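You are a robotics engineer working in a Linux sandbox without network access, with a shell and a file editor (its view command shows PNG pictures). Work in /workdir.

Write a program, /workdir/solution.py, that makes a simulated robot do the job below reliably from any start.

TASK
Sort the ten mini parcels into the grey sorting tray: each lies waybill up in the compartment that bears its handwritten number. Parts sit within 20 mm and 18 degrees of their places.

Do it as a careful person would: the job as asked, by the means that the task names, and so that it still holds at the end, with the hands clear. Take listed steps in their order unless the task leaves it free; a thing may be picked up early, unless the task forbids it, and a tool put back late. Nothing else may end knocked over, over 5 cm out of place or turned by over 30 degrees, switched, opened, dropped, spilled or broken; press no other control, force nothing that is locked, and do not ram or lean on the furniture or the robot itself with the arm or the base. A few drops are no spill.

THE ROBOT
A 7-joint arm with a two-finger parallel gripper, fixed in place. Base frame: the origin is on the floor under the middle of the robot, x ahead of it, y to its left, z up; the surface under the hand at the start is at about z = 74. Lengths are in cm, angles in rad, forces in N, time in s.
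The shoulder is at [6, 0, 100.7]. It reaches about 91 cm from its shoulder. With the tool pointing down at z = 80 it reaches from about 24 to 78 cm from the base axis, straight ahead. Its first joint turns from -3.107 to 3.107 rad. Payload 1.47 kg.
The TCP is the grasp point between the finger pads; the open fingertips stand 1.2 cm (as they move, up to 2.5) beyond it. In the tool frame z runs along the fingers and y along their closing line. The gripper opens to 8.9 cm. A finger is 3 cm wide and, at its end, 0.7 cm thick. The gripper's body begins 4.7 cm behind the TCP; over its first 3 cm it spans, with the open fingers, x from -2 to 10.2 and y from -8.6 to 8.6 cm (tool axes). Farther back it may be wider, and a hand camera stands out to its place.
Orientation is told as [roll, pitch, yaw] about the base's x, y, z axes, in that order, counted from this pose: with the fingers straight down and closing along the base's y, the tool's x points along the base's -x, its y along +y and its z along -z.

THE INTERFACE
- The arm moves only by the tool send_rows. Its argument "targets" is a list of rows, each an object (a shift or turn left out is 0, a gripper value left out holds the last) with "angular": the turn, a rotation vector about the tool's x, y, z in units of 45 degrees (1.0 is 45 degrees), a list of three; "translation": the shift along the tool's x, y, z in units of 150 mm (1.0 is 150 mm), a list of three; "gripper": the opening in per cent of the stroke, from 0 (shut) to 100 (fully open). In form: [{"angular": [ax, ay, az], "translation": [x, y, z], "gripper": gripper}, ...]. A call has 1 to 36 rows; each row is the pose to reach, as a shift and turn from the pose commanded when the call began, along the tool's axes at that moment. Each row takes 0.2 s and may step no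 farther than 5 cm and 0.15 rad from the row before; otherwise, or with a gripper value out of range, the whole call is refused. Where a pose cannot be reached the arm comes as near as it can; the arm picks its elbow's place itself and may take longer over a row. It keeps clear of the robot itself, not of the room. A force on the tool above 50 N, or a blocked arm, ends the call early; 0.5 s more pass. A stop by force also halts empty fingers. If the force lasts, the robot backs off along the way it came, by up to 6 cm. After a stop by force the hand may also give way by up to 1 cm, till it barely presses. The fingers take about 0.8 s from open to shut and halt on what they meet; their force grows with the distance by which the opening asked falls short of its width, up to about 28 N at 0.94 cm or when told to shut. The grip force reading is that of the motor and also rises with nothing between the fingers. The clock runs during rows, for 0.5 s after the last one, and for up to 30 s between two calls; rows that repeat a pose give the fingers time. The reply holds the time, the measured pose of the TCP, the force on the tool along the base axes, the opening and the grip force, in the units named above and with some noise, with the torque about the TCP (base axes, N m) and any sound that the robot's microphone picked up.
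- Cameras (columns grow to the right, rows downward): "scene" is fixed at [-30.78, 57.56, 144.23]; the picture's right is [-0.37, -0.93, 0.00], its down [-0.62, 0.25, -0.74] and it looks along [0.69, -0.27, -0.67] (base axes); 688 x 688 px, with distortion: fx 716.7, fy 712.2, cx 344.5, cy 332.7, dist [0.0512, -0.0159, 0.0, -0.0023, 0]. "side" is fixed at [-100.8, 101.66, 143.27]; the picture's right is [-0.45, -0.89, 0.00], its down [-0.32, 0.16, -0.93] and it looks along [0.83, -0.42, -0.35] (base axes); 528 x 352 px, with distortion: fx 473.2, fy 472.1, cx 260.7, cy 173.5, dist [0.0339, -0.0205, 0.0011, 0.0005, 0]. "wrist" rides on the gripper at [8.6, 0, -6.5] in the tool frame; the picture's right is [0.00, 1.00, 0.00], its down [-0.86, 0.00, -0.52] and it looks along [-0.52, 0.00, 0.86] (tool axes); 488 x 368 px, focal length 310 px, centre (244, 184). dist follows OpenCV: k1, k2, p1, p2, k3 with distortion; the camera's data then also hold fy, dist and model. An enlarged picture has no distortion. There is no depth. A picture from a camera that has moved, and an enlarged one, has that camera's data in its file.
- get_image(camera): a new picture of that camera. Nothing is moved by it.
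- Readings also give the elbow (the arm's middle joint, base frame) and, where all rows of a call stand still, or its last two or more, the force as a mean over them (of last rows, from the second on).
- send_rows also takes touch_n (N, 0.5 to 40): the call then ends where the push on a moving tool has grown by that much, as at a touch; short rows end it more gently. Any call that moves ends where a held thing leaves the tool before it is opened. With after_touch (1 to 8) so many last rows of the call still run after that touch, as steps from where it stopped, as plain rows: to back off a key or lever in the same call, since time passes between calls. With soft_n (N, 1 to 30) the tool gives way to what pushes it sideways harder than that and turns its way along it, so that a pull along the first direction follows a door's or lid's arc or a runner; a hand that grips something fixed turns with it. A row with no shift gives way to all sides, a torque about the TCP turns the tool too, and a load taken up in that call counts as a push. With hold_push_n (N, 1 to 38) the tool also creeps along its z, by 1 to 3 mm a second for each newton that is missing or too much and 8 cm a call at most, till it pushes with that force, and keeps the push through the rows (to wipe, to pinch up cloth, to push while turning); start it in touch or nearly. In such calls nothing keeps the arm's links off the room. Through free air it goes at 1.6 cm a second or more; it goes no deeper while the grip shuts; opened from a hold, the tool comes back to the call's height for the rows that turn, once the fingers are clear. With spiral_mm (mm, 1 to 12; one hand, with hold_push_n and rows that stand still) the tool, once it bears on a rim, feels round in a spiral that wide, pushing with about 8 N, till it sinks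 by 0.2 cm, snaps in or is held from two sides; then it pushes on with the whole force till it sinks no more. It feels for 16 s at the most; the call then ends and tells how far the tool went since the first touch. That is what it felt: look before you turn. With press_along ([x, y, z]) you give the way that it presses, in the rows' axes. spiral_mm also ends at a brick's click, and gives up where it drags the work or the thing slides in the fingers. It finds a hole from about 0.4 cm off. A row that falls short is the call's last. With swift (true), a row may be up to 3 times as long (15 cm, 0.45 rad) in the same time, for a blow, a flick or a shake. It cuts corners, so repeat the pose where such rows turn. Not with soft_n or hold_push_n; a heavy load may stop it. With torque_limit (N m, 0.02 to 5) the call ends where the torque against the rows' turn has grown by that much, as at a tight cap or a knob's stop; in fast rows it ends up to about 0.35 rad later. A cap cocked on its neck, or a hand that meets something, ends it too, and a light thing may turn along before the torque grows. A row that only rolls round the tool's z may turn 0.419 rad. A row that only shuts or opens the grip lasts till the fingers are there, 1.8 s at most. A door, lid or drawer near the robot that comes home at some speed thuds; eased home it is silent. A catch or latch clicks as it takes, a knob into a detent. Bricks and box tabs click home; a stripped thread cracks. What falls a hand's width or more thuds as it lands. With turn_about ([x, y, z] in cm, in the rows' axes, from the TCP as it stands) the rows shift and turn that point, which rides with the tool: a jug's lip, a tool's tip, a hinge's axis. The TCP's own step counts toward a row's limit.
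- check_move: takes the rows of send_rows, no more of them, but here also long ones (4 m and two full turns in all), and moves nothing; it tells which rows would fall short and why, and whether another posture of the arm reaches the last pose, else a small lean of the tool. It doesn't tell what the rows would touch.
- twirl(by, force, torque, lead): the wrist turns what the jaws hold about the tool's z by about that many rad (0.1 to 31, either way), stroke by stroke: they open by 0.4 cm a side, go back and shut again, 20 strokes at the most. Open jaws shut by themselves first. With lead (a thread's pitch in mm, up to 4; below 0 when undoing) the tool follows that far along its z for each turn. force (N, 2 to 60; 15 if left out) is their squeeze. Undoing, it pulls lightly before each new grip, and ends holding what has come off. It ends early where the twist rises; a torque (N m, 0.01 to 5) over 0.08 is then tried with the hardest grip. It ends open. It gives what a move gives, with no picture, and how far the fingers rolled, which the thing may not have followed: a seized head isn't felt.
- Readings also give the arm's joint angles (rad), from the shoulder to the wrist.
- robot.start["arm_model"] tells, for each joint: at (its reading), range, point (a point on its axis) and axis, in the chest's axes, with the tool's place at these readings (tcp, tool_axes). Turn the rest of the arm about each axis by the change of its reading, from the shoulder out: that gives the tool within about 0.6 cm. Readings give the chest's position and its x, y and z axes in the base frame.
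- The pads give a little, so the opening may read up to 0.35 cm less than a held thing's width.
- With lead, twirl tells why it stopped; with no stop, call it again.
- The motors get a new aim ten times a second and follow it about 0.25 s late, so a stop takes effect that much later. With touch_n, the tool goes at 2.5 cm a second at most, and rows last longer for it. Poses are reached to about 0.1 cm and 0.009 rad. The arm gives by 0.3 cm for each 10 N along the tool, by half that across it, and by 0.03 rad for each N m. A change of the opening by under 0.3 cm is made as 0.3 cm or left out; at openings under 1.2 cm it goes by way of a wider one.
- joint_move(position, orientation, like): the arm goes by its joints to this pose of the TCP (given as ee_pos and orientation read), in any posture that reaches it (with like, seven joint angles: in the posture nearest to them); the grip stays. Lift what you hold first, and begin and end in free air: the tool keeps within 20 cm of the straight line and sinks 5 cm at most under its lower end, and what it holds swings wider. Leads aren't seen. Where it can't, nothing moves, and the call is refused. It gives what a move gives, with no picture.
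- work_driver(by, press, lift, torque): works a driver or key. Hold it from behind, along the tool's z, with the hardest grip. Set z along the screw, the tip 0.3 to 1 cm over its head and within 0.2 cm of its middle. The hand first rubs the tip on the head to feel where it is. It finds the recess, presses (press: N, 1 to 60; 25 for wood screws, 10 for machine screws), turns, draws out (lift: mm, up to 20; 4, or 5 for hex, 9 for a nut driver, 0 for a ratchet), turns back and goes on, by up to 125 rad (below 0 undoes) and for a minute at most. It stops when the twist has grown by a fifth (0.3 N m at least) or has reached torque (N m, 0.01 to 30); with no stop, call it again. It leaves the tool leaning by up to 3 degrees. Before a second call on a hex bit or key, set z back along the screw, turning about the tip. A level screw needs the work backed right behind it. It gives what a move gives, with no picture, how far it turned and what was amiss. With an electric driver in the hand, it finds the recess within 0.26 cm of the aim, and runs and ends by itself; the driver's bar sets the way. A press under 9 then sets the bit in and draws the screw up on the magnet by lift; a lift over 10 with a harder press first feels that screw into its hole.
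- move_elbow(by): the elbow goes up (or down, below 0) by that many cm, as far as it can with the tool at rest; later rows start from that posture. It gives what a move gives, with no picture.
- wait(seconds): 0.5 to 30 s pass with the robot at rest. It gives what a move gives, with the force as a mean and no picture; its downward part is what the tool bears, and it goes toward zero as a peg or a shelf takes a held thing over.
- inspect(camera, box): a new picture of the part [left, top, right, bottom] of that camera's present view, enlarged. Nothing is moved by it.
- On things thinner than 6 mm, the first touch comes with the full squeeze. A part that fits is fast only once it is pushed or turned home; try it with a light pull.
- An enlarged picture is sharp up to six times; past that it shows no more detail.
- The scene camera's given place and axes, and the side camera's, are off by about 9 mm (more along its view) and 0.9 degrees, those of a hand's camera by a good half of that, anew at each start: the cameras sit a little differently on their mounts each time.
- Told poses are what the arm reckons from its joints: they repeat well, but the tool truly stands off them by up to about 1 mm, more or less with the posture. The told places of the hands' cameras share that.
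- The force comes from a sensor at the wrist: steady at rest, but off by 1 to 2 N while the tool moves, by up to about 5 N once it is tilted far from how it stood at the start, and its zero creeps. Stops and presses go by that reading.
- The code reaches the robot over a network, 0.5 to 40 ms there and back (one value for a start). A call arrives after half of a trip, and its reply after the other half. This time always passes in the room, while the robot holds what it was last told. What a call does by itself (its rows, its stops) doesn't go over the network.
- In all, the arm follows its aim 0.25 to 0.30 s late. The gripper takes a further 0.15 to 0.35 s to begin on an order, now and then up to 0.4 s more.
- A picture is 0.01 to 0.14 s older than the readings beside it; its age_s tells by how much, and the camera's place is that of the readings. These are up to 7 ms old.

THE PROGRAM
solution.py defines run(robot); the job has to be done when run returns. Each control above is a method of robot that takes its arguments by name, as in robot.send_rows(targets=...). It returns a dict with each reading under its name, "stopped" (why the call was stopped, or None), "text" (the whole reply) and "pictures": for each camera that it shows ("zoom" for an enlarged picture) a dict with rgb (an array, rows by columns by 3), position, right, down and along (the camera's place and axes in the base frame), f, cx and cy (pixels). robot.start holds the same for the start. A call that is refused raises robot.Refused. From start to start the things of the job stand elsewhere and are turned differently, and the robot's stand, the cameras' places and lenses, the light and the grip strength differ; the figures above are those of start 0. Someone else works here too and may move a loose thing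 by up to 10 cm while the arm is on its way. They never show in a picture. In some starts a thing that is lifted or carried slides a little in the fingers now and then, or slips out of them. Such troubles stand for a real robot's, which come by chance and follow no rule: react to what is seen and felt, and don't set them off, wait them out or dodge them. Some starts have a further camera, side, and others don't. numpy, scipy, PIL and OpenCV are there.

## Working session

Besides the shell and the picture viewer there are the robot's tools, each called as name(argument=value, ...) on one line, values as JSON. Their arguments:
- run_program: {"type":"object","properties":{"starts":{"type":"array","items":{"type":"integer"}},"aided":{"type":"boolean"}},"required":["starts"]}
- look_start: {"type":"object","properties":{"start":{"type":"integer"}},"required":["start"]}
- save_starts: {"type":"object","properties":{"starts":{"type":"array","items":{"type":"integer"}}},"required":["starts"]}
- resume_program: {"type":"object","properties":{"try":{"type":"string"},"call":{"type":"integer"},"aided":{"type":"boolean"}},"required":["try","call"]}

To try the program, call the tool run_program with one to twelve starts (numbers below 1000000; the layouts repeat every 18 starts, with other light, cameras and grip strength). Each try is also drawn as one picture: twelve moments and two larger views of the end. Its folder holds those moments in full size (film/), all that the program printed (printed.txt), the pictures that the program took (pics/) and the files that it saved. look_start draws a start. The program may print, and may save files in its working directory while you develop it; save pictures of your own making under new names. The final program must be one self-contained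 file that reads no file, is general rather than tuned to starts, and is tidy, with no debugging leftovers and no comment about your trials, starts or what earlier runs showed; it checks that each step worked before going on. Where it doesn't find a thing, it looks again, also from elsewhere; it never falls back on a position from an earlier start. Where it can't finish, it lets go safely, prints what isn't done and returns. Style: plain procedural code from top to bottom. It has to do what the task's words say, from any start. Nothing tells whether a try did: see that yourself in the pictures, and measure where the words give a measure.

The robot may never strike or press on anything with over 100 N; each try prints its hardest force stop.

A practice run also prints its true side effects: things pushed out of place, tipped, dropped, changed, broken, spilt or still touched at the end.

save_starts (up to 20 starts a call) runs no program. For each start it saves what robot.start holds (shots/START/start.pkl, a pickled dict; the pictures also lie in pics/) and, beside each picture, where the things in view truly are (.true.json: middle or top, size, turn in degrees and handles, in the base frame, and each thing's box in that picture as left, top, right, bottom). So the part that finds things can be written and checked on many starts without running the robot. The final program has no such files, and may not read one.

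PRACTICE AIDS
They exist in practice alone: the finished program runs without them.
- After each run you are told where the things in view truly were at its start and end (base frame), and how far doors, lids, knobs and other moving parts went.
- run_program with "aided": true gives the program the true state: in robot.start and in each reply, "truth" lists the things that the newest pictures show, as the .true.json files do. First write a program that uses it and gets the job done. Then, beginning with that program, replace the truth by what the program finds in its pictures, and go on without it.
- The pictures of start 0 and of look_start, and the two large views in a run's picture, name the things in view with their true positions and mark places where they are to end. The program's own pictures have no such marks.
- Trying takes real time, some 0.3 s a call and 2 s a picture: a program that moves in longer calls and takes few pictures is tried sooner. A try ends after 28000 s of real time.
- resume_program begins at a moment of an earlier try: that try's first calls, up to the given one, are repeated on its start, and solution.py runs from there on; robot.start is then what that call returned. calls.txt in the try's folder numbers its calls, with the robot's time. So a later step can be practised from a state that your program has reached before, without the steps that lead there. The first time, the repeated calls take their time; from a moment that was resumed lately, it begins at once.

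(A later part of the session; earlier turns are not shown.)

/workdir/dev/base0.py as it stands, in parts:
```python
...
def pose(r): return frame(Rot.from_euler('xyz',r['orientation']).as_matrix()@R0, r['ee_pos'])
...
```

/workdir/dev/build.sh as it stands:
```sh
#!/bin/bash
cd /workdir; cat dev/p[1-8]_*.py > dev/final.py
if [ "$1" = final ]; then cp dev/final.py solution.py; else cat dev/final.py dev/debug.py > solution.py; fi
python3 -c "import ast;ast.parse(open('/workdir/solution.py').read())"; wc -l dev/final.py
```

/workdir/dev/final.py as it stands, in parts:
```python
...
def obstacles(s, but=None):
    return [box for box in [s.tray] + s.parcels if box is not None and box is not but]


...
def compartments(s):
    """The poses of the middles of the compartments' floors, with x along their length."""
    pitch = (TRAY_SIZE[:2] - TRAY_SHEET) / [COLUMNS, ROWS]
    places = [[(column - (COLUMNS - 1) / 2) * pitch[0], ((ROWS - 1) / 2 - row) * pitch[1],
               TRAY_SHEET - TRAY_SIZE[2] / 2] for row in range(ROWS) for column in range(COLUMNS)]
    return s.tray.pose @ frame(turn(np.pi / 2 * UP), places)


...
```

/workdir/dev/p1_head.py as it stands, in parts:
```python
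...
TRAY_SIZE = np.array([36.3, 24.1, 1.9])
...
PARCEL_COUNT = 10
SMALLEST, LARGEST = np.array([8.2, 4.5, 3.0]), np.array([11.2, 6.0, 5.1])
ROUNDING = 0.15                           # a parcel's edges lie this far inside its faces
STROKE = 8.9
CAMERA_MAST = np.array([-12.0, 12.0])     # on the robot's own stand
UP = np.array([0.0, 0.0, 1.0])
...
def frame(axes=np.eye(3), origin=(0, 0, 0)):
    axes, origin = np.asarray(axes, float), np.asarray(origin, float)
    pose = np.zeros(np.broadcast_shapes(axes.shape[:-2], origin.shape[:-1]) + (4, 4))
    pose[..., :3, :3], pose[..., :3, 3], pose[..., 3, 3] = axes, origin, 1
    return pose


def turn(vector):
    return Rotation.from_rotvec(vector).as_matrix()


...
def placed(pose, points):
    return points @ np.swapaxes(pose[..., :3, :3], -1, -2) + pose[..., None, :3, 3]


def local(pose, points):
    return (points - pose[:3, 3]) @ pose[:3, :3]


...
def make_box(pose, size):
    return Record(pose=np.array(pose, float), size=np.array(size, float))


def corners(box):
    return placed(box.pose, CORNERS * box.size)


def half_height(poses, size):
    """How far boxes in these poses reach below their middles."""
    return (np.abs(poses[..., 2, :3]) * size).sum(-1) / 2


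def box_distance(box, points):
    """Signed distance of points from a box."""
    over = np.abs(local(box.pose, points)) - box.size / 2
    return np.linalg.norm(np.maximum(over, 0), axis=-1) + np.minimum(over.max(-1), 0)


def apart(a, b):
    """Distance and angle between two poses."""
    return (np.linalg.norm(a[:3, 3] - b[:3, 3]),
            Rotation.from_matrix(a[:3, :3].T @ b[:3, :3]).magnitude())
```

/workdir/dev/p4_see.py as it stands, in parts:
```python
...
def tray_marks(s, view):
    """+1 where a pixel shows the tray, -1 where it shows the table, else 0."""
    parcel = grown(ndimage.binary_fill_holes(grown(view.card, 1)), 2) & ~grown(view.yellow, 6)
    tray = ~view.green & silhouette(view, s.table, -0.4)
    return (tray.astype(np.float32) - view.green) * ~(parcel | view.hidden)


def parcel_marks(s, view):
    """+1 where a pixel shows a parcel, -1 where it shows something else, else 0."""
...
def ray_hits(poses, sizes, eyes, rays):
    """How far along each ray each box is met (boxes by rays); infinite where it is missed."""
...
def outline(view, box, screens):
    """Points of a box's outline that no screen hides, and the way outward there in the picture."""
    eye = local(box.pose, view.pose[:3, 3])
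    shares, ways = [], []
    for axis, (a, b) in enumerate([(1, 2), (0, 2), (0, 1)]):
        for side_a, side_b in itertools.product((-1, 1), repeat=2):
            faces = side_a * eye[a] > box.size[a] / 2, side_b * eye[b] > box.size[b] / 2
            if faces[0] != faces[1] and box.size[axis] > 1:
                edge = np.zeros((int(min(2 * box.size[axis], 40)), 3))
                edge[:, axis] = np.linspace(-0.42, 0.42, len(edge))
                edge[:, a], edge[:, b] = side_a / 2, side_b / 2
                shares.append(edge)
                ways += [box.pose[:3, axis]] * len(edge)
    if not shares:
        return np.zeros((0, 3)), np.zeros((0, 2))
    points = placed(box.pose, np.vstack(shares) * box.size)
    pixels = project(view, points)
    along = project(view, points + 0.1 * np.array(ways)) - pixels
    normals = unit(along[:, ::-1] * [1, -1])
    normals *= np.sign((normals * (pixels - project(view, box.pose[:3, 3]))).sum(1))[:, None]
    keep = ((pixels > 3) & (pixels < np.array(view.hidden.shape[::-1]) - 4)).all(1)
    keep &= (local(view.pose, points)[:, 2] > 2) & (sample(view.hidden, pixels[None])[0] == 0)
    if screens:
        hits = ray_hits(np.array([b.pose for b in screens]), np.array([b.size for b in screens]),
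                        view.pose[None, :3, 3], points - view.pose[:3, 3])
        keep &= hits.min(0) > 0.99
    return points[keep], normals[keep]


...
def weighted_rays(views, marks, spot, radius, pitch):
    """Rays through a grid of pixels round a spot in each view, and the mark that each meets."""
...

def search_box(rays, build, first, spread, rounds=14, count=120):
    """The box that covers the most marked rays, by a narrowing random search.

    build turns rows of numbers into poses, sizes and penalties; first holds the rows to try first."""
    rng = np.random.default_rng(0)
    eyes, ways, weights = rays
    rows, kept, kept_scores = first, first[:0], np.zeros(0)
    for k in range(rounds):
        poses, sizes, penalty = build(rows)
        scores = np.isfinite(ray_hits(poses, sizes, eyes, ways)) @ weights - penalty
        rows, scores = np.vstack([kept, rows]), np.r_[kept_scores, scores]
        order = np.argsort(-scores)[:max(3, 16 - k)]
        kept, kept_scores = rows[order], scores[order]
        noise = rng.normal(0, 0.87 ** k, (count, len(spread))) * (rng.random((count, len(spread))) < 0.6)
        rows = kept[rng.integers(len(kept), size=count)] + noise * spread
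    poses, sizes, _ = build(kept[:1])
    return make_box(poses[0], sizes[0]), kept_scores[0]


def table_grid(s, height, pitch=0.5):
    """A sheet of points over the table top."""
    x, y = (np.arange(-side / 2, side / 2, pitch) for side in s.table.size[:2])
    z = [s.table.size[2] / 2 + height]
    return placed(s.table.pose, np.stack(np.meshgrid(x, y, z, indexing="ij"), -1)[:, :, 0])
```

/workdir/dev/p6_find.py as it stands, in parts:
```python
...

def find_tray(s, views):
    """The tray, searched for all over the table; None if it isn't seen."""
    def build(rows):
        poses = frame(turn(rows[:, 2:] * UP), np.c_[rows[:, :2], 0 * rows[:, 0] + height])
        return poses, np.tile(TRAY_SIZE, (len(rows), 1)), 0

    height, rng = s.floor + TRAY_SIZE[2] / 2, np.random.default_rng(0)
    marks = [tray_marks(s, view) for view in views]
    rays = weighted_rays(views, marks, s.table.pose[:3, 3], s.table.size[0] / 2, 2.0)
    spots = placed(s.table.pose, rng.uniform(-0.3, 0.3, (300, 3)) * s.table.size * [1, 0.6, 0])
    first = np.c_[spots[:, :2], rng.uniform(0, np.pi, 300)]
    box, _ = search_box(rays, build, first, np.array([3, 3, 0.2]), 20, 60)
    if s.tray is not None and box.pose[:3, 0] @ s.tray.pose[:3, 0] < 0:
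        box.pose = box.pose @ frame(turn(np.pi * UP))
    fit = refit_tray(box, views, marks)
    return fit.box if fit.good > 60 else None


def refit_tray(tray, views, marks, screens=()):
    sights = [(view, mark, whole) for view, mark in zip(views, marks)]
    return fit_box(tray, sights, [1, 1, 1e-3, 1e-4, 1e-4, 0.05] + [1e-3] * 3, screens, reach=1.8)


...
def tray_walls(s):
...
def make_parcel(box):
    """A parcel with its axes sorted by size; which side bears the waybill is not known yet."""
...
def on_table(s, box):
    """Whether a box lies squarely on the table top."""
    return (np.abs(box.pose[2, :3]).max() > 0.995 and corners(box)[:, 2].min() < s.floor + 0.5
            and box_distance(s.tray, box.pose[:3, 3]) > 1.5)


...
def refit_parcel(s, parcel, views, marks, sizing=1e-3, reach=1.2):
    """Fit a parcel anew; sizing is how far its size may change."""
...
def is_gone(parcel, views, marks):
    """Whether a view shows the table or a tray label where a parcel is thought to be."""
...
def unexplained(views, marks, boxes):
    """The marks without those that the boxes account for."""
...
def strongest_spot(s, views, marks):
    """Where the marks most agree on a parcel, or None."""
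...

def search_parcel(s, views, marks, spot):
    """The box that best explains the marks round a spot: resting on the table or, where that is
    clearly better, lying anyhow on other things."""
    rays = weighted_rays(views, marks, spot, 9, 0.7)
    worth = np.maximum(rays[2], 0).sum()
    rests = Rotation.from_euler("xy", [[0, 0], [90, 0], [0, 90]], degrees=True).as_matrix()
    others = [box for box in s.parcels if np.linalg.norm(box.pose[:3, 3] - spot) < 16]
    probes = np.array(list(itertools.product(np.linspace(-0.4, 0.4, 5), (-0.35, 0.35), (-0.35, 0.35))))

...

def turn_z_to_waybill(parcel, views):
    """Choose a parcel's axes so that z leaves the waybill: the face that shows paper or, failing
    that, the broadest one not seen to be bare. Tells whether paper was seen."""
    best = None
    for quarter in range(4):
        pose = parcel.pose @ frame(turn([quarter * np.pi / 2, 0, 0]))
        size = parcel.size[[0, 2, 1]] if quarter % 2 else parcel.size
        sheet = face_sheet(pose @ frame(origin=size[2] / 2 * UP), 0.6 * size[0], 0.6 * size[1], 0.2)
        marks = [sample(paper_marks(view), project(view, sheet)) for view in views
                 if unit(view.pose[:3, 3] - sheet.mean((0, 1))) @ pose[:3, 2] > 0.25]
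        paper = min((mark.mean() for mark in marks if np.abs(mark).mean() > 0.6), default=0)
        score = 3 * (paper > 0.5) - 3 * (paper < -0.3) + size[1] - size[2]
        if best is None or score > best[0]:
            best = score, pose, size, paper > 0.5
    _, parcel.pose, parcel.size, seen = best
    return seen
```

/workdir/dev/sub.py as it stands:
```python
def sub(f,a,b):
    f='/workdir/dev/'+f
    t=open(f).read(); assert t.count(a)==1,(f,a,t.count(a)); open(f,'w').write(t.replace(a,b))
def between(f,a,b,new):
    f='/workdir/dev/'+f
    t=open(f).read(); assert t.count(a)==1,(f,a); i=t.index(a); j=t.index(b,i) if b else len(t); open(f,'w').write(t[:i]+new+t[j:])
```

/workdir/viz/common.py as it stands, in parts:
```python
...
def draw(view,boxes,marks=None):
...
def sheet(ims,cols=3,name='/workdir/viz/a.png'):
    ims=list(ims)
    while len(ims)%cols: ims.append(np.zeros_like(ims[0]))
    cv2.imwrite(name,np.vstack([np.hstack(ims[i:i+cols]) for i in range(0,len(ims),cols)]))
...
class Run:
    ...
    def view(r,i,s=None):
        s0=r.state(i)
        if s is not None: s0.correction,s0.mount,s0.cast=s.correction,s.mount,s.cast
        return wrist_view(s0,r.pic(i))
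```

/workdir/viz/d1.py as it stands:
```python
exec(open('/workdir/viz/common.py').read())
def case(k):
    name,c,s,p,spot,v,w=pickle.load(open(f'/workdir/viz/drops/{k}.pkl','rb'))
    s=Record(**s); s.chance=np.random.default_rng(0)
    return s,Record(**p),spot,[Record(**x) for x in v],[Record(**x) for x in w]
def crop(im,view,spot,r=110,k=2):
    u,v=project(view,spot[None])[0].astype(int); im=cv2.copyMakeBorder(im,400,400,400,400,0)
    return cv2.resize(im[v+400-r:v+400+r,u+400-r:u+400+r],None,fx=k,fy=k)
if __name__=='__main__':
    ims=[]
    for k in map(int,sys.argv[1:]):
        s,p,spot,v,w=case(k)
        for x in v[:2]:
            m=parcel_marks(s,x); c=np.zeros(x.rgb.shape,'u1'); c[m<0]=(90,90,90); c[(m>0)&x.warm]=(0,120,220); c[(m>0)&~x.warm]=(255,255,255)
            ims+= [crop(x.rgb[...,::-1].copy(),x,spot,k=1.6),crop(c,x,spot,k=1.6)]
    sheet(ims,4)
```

View /workdir/viz/a.png

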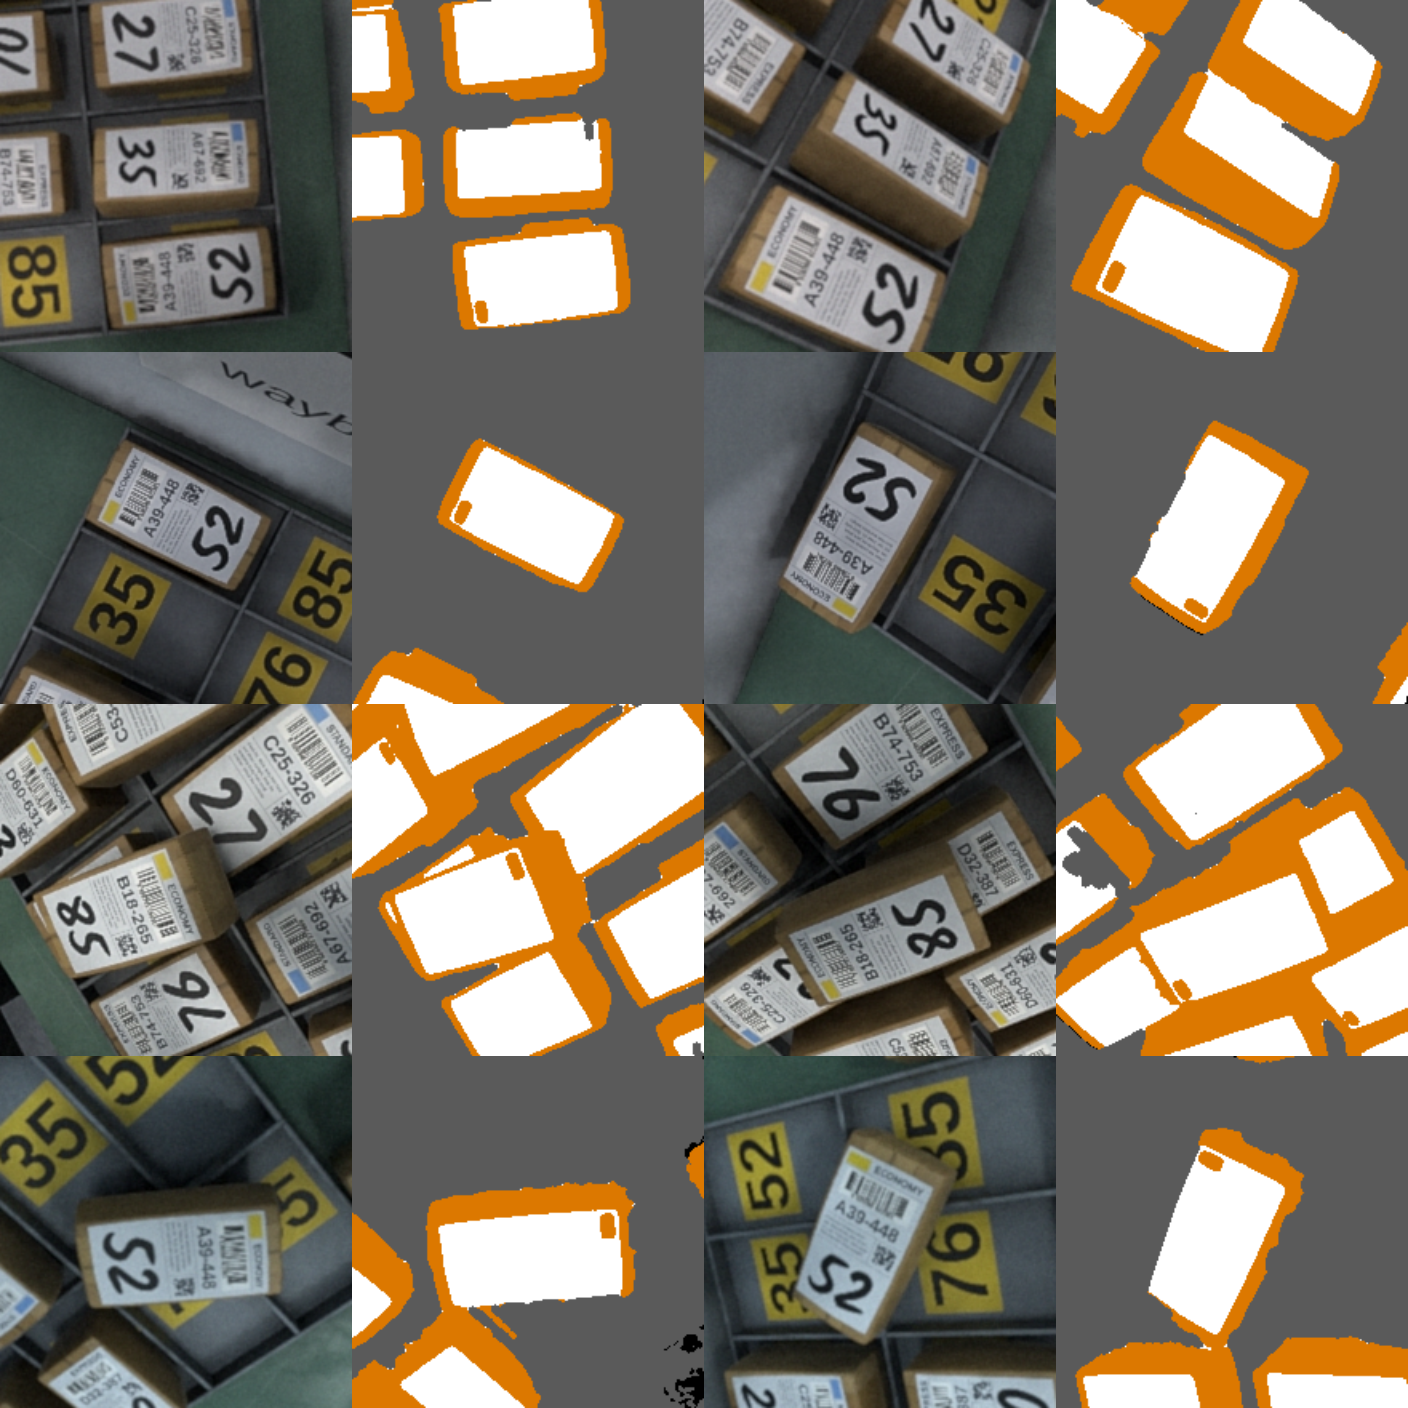

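```bash
cd /workdir; mkdir -p dev/bak1; cp dev/p[1-8]_*.py dev/bak1/; cat > /tmp/e.py <<'EOF'
exec(open('/workdir/dev/sub.py').read())
sub('p1_head.py','''STROKE = 8.9
''','''WAYBILL_BORDER = np.array([1.7, 0.7, 0])  # a waybill is about this much smaller than its face
STROKE = 8.9
''')
between('p4_see.py','def search_box(','def table_grid','''def best_row(score, first, spread, rounds, count):
    """The row of numbers with the highest score, and that score, by a narrowing random search."""
    rng = np.random.default_rng(0)
    rows, kept, kept_scores = first, first[:0], np.zeros(0)
    for k in range(rounds):
        rows, scores = np.vstack([kept, rows]), np.r_[kept_scores, score(rows)]
        order = np.argsort(-scores)[:max(3, 16 - k)]
        kept, kept_scores = rows[order], scores[order]
        shape = count, len(spread)
        noise = rng.normal(0, 0.87 ** k, shape) * (rng.random(shape) < 0.6)
        rows = kept[rng.integers(len(kept), size=count)] + noise * spread
    return kept[:1], kept_scores[0]


def search_box(build, score, firsts, spread, rounds, count):
    """The best box, and its score, out of one search from each set of first rows.

    build turns rows of numbers into poses and sizes, and score rates those."""
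    row, best = max((best_row(lambda rows: score(*build(rows)), first, np.array(spread), rounds, count)
                     for first in firsts), key=lambda found: found[1])
    poses, sizes = build(row)
    return make_box(poses[0], sizes[0]), best


''')
between('p6_find.py','def find_tray','def refit_tray','''def find_tray(s, views):
    """The tray, searched for all over the table; None if it isn't seen."""
    def build(rows):
        poses = frame(turn(rows[:, 2:] * UP), np.c_[rows[:, :2], 0 * rows[:, 0] + height])
        return poses, np.tile(TRAY_SIZE, (len(rows), 1))

    def score(poses, sizes):
        return np.isfinite(ray_hits(poses, sizes, eyes, rays)) @ weights

    height, rng = s.floor + TRAY_SIZE[2] / 2, np.random.default_rng(0)
    marks = [tray_marks(s, view) for view in views]
    eyes, rays, weights = weighted_rays(views, marks, s.table.pose[:3, 3], s.table.size[0] / 2, 2.0)
    spots = placed(s.table.pose, rng.uniform(-0.3, 0.3, (300, 3)) * s.table.size * [1, 0.6, 0])
    first = np.c_[spots[:, :2], rng.uniform(0, np.pi, 300)]
    box, _ = search_box(build, score, [first], [3, 3, 0.2], 20, 60)
    if s.tray is not None and box.pose[:3, 0] @ s.tray.pose[:3, 0] < 0:
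        box.pose = box.pose @ frame(turn(np.pi * UP))
    fit = refit_tray(box, views, marks)
    return fit.box if fit.good > 60 else None


''')
between('p6_find.py','def search_parcel','def turn_z_to_waybill','''def guesses(spot, scatter, faces, count):
    """Rows for parcel_poses round a spot."""
    rng, rows = np.random.default_rng(1), np.zeros((count, 10))
    rows[:, :2], rows[:, 2] = rng.normal(spot[:2], scatter, (count, 2)), rng.uniform(0, 2 * np.pi, count)
    rows[:, 3], rows[:, 4:7] = rng.choice(faces, count), (SMALLEST + LARGEST) / 2
    return rows


def parcel_poses(s, rows):
    """Poses and sizes for rows of x, y, heading, which face is down, size, two tilts and height."""
    rests = Rotation.from_euler("xy", [[0, 0], [90, 0], [0, 90], [180, 0]], degrees=True).as_matrix()
    sizes = np.clip(rows[:, 4:7], SMALLEST, LARGEST)
    axes = turn(rows[:, 2:3] * UP) @ turn(rows[:, 7:] * [1, 1, 0]) @ rests[rows[:, 3].astype(int)]
    return frame(axes, np.c_[rows[:, :2], half_height(axes, sizes) + s.floor + np.abs(rows[:, 9])]), sizes


def overlap(poses, sizes, boxes):
    """What share of parcels in these poses lies inside the boxes."""
    probes = np.array(list(itertools.product(np.linspace(-0.4, 0.4, 5), (-0.35, 0.35), (-0.35, 0.35))))
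    inner = placed(poses, probes * sizes[:, None])
    return sum((box_distance(box, inner) < 0).mean(1) for box in boxes)


def parcels_near(s, spot):
    return [parcel for parcel in s.parcels if np.linalg.norm(parcel.pose[:3, 3] - spot) < 20]


def search_resting(s, views, marks, spot):
    """The parcel, resting on the table, that best explains the marks round a spot."""
    def score(poses, sizes):
        covered = np.isfinite(ray_hits(poses, sizes - ROUNDING, eyes, rays)) @ weights
        return covered - overlap(poses, sizes, parcels_near(s, spot)) * np.maximum(weights, 0).sum()

    eyes, rays, weights = weighted_rays(views, marks, spot, 9, 0.7)
    firsts = [guesses(spot, 1.3, [face], 300) for face in range(3)]
    spread = [0.8, 0.8, 0.15, 0, 0.6, 0.4, 0.5, 0, 0, 0]
    return make_parcel(search_box(lambda rows: parcel_poses(s, rows), score, firsts, spread, 12, 80)[0])


def usual_waybills(poses, sizes):
    """The poses and sizes of the waybills of parcels, as they mostly are."""
    return poses @ frame(origin=sizes[..., 2:] / 2 * UP), (sizes - WAYBILL_BORDER) * [1, 1, 0.003]


def search_stray(s, views, marks, spot):
    """The parcel, lying anyhow in the tray or on other things, that best explains where the views
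    show cardboard and where paper round a spot; None if none explains enough."""
    def rendered(poses, sizes):
        """How far along each ray each parcel is met, and how well that suits what is seen."""
        paper = ray_hits(*usual_waybills(poses, sizes), eyes, rays)
        body = ray_hits(poses, sizes - ROUNDING, eyes, rays)
        return np.minimum(paper, body), (seen > 0) * np.where((paper < body) == (seen > 1.5), 1, 0.3)

    def score(poses, sizes):
        depths, suits = rendered(poses, sizes)
        area = ((depths < known_depth) * (suits - known_suit)).sum(1) * 0.6 ** 2 / len(views)
        hovering = poses[:, 2, 3] - half_height(poses, sizes) - s.floor
        return area - 60 * overlap(poses, sizes, others) - 0.3 * hovering

    kinds = [mark + ((mark > 0) & ~view.warm) for view, mark in zip(views, marks)]
    eyes, rays, seen = weighted_rays(views, kinds, spot, 11, 0.6)
    walls, others = tray_walls(s), parcels_near(s, spot)
    known_depth, known_suit = ray_hits(*stacked(walls), eyes, rays).min(0), 1.0 * (seen < 0)
    for other in others:
        (depth,), (suit,) = rendered(*stacked([other]))
        known_suit = np.where(depth < known_depth, seen > 0 if other.paper is None else suit, known_suit)
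        known_depth = np.minimum(depth, known_depth)
    firsts = [guesses(spot, 2.2, faces, 900) for faces in ([0], [1], [2, 3])]
    for first in firsts:
        first[:, 7:] = np.random.default_rng(2).normal(0, [0.3, 0.2, 2.5], (900, 3))
    spread = [0.8, 0.8, 0.15, 0, 0.4, 0.3, 0.4, 0.15, 0.12, 0.6]
    box, area = search_box(lambda rows: parcel_poses(s, rows), score, firsts, spread, 24, 150)
    box.area = area
    box.paper, box.misfit, box.place = make_box(*usual_waybills(np.eye(4), box.size)), None, None
    return box if area > 0 else None


def update_parcels(s, views, hint=None):
    """Forget the parcels that the views show to be gone, and add those that they newly show.

    hint is a place to search at even if no parcel stands out there."""
    marks = [parcel_marks(s, view) for view in views]
    s.parcels = [parcel for parcel in s.parcels if not is_gone(parcel, views, marks)]
    blanks = []
    while len(s.parcels) < PARCEL_COUNT and len(blanks) < 3:
        left = unexplained(views, marks, s.parcels + blanks)
        spot = strongest_spot(s, views, left)
        if spot is None:
            spot, hint = hint, None
        if spot is None:
            break
        fit = refit_parcel(s, search_resting(s, views, left, spot), views, marks, 0.4, 0.8)
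        crowded = any(box_distance(box, corners(fit.box)).min() < 0.7 for box in obstacles(s))
        stray = search_stray(s, views, marks, spot) if crowded else None
        if stray is not None and not on_table(s, stray):
            stray.pose = refit_parcel(s, stray, views, marks, reach=0.6).box.pose
            s.parcels.append(stray)
        elif fit.good > 20 and fit.share > 0.25 and on_table(s, fit.box):
            s.parcels.append(make_parcel(fit.box))
        else:
            blanks.append(make_box(frame(origin=spot), [5, 5, 4]))
    return marks


''')
sub('p1_head.py','''def corners(box):''','''def stacked(boxes):
    return np.array([box.pose for box in boxes]), np.array([box.size for box in boxes])


def corners(box):''')
sub('p4_see.py','''        hits = ray_hits(np.array([b.pose for b in screens]), np.array([b.size for b in screens]),
                        view.pose[None, :3, 3], points - view.pose[:3, 3])
''','''        hits = ray_hits(*stacked(screens), view.pose[None, :3, 3], points - view.pose[:3, 3])
''')
EOF
python3 /tmp/e.py; dev/build.sh final
cat > viz/d2.py <<'EOF'
__name__='x'
exec(open('/workdir/viz/d1.py').read())
_ss=search_stray
def search_stray(s,v,m,spot):
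    t=time.time(); r=_ss(s,v,m,spot); print('     stray at',local(s.tray.pose,spot),None if r is None else ('area %.1f'%r.area, local(s.tray.pose,r.pose[:3,3]), r.pose[2,:3], r.size, on_table(s,r)),'%.1fs'%(time.time()-t)); return r
ims=[]
for k in map(int,sys.argv[1:]):
    s,p,spot,v,w=case(k); old=list(s.parcels); print(k,'lost size',p.size,len(old))
    update_parcels(s,v,spot)
    new=[q for q in s.parcels if not any(q is o for o in old)]
    for q in new:
        c=compartments(s); j=np.argmin(np.linalg.norm(c[:,:3,3]-q.pose[:3,3],axis=1)); W=np.linalg.inv(c[j])@q.pose
        f=refit_parcel(s,q,w,[parcel_marks(s,x) for x in w]) if w else None
        print('  new',s.numbers[j],W[:3,3],'bottom %.2f'%(corners(q)[:,2].min()-s.floor),'up',q.pose[2,:3],q.size,'table' if on_table(s,q) else '', '' if f is None else ('study good %d share %.2f moved %.2f %.2f'%(f.good,f.share,*apart(f.box.pose,q.pose)), f.box.pose[2,:3]))
    for x in v: ims.append(crop(draw(x,new),x,spot,r=120,k=1.1))
sheet(ims,6)
EOF
python3 viz/d2.py 1 2 3 4 5 6 7 8 9 10 11 12
```

```text
1831 dev/final.py
1 lost size [9.56 5.17 4.84] 9
     stray at [-0.23 -6.25  1.05] ('area 56.6', array([ 0.05, -6.23,  1.84]), array([-0.02, -0.02,  1.  ]), array([9.68, 5.24, 3.89]), np.False_) 1.1s
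  new 27 [-0.28 -0.03  2.64] bottom 0.95 up [-0.01 -0.01  1.  ] [9.68 5.24 3.89]  ('study good 393 share 0.85 moved 0.17 0.03', array([-0.03, -0.01,  1.  ]))
2 lost size [8.95 5.52 4.73] 9
     stray at [20.43 -7.79  1.05] ('area 74.2', array([22.66, -5.9 ,  5.23]), array([-0.42, -0.03,  0.91]), array([11.2,  6. ,  5.1]), np.False_) 0.8s
     stray at [21.97  5.85  1.05] ('area 71.9', array([23.88,  1.95,  5.29]), array([0.04, 0.53, 0.84]), array([11.2,  6. ,  5.1]), np.False_) 1.0s
     stray at [32.22 -4.45  3.55] ('area 23.7', array([30.91, -5.42,  2.86]), array([-0.15,  0.27,  0.95]), array([11.2 ,  6.  ,  4.53]), np.False_) 0.6s
     stray at [13.35  0.23  3.55] ('area 33.8', array([14.97,  2.94,  2.81]), array([-0.01,  0.43,  0.91]), array([8.86, 5.55, 4.25]), np.False_) 1.1s
  new 16 [-0.44 -7.56  5.58] bottom 1.14 up [-0.38 -0.08  0.92] [11.2  6.   5.1]  
  new 58 [-3.79 -9.73  5.8 ] bottom 2.24 up [-0.01  0.59  0.81] [11.2  6.   5.1]  
  new 16 [  1.03 -16.48   3.72] bottom -0.23 up [-0.23  0.28  0.93] [11.2   6.    4.53]  
  new 58 [-3.02 -0.44  3.54] bottom 0.76 up [0.   0.4  0.91] [8.86 5.55 4.25]  
3 lost size [9.4  5.49 3.35] 9
     stray at [-14.75   5.88   1.05] ('area 54.8', array([-15.33,   6.83,   2.25]), array([0.17, 0.18, 0.97]), array([9.42, 5.2 , 3.  ]), np.False_) 1.1s
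  new 85 [0.91 0.89 3.06] bottom 0.72 up [0.17 0.15 0.97] [9.42 5.2  3.  ]  ('study good 331 share 0.75 moved 0.05 0.01', array([0.18, 0.16, 0.97]))
4 lost size [10.24  5.62  3.63] 9
     stray at [14.15  5.96  1.05] ('area 59.8', array([14.26,  5.83,  1.36]), array([ 0.02, -0.09,  1.  ]), array([10.27,  5.53,  3.45]), np.False_) 1.2s
  new 58 [-0.08  0.05  2.11] bottom 0.65 up [-0.   -0.01  1.  ] [10.27  5.53  3.45]  ('study good 381 share 0.78 moved 0.10 0.02', array([0.  , 0.01, 1.  ]))
5 lost size [9.45 5.54 3.25] 9
     stray at [-12.87   4.94   1.05] ('area 52.9', array([-12.74,   5.47,   1.71]), array([0.01, 0.37, 0.93]), array([9.39, 5.22, 3.48]), np.False_) 1.1s
  new 85 [-0.43 -1.74  2.49] bottom 0.20 up [0.   0.37 0.93] [9.39 5.22 3.48]  ('study good 347 share 0.76 moved 0.19 0.02', array([-0.01,  0.38,  0.92]))
6 lost size [9.42 5.17 3.38] 9
     stray at [-9.35  5.88  1.05] ('area 53.6', array([-9.08,  5.57,  1.88]), array([-0.04,  0.39,  0.92]), array([9.21, 5.28, 3.4 ]), np.False_) 1.1s
  new 76 [-0.35  1.91  2.61] bottom 0.30 up [0.   0.4  0.92] [9.21 5.28 3.4 ]  ('study good 360 share 0.80 moved 0.12 0.01', array([0.01, 0.39, 0.92]))
7 lost size [10.03  5.08  3.81] 9
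     stray at [-7.57 -6.15  1.05] ('area 58.8', array([-7.72, -5.64,  2.16]), array([-0.01,  0.35,  0.94]), array([9.93, 5.06, 3.54]), np.False_) 1.2s
  new 35 [0.32 0.51 2.95] bottom 0.71 up [-0.01  0.33  0.94] [9.93 5.06 3.54]  ('study good 299 share 0.64 moved 0.10 0.02', array([-0.02,  0.33,  0.94]))
8 lost size [10.81  5.79  3.03] 9
     stray at [14.5   7.15  1.05] ('area 61.9', array([14.31,  6.4 ,  1.66]), array([0.13, 0.05, 0.99]), array([10.43,  5.72,  3.22]), np.False_) 1.1s
  new 52 [0.44 0.12 2.44] bottom 0.41 up [0.12 0.04 0.99] [10.43  5.72  3.22]  ('study good 413 share 0.86 moved 0.11 0.03', array([0.14, 0.05, 0.99]))
9 lost size [9.39 5.5  3.19] 9
     stray at [ 7.11 -3.42  1.05] ('area 31.0', array([ 6.9 , -6.99,  0.94]), array([0.03, 0.03, 1.  ]), array([9.38, 5.31, 3.07]), np.False_) 1.2s
  new 76 [-1.02  0.4   1.83] bottom 0.55 up [-0.    0.01  1.  ] [9.38 5.31 3.07]  ('study good 361 share 0.87 moved 0.04 0.02', array([-0.01,  0.02,  1.  ]))
10 lost size [10.18  5.45  3.96] 9
     stray at [16.34  1.98  1.05] ('area 20.1', array([15.82,  5.79,  2.55]), array([0.11, 0.29, 0.95]), array([9.9 , 4.58, 4.13]), np.False_) 1.0s
  new 58 [-0.13 -1.46  3.19] bottom 0.55 up [0.06 0.3  0.95] [9.9  4.58 4.13]  ('study good 277 share 0.61 moved 0.05 0.01', array([0.05, 0.29, 0.96]))
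11 lost size [8.89 5.51 4.8 ] 9
     stray at [4.86 0.31 1.05] ('area 37.6', array([6.33, 1.87, 4.42]), array([-0.35,  0.37,  0.86]), array([8.85, 5.64, 4.12]), np.False_) 1.1s
  new 63 [-4.25  0.88  5.16] bottom 0.98 up [-0.4   0.33  0.85] [8.85 5.64 4.12]  ('study good 181 share 0.50 moved 0.24 0.07', array([-0.35,  0.32,  0.88]))
12 lost size [10.34  5.11  4.43] 9
     stray at [ 6.45 -5.67  3.55] ('area 43.8', array([ 6.42, -5.7 ,  2.55]), array([-0.1 ,  0.95, -0.31]), array([10.02,  4.76,  3.81]), np.False_) 1.1s
  new 21 [0.52 0.73 3.75] bottom 1.09 up [-0.01  0.93 -0.36] [10.02  4.76  3.81]  ('study good 128 share 0.47 moved 0.62 0.14', array([ 0.06,  0.97, -0.25]))
```

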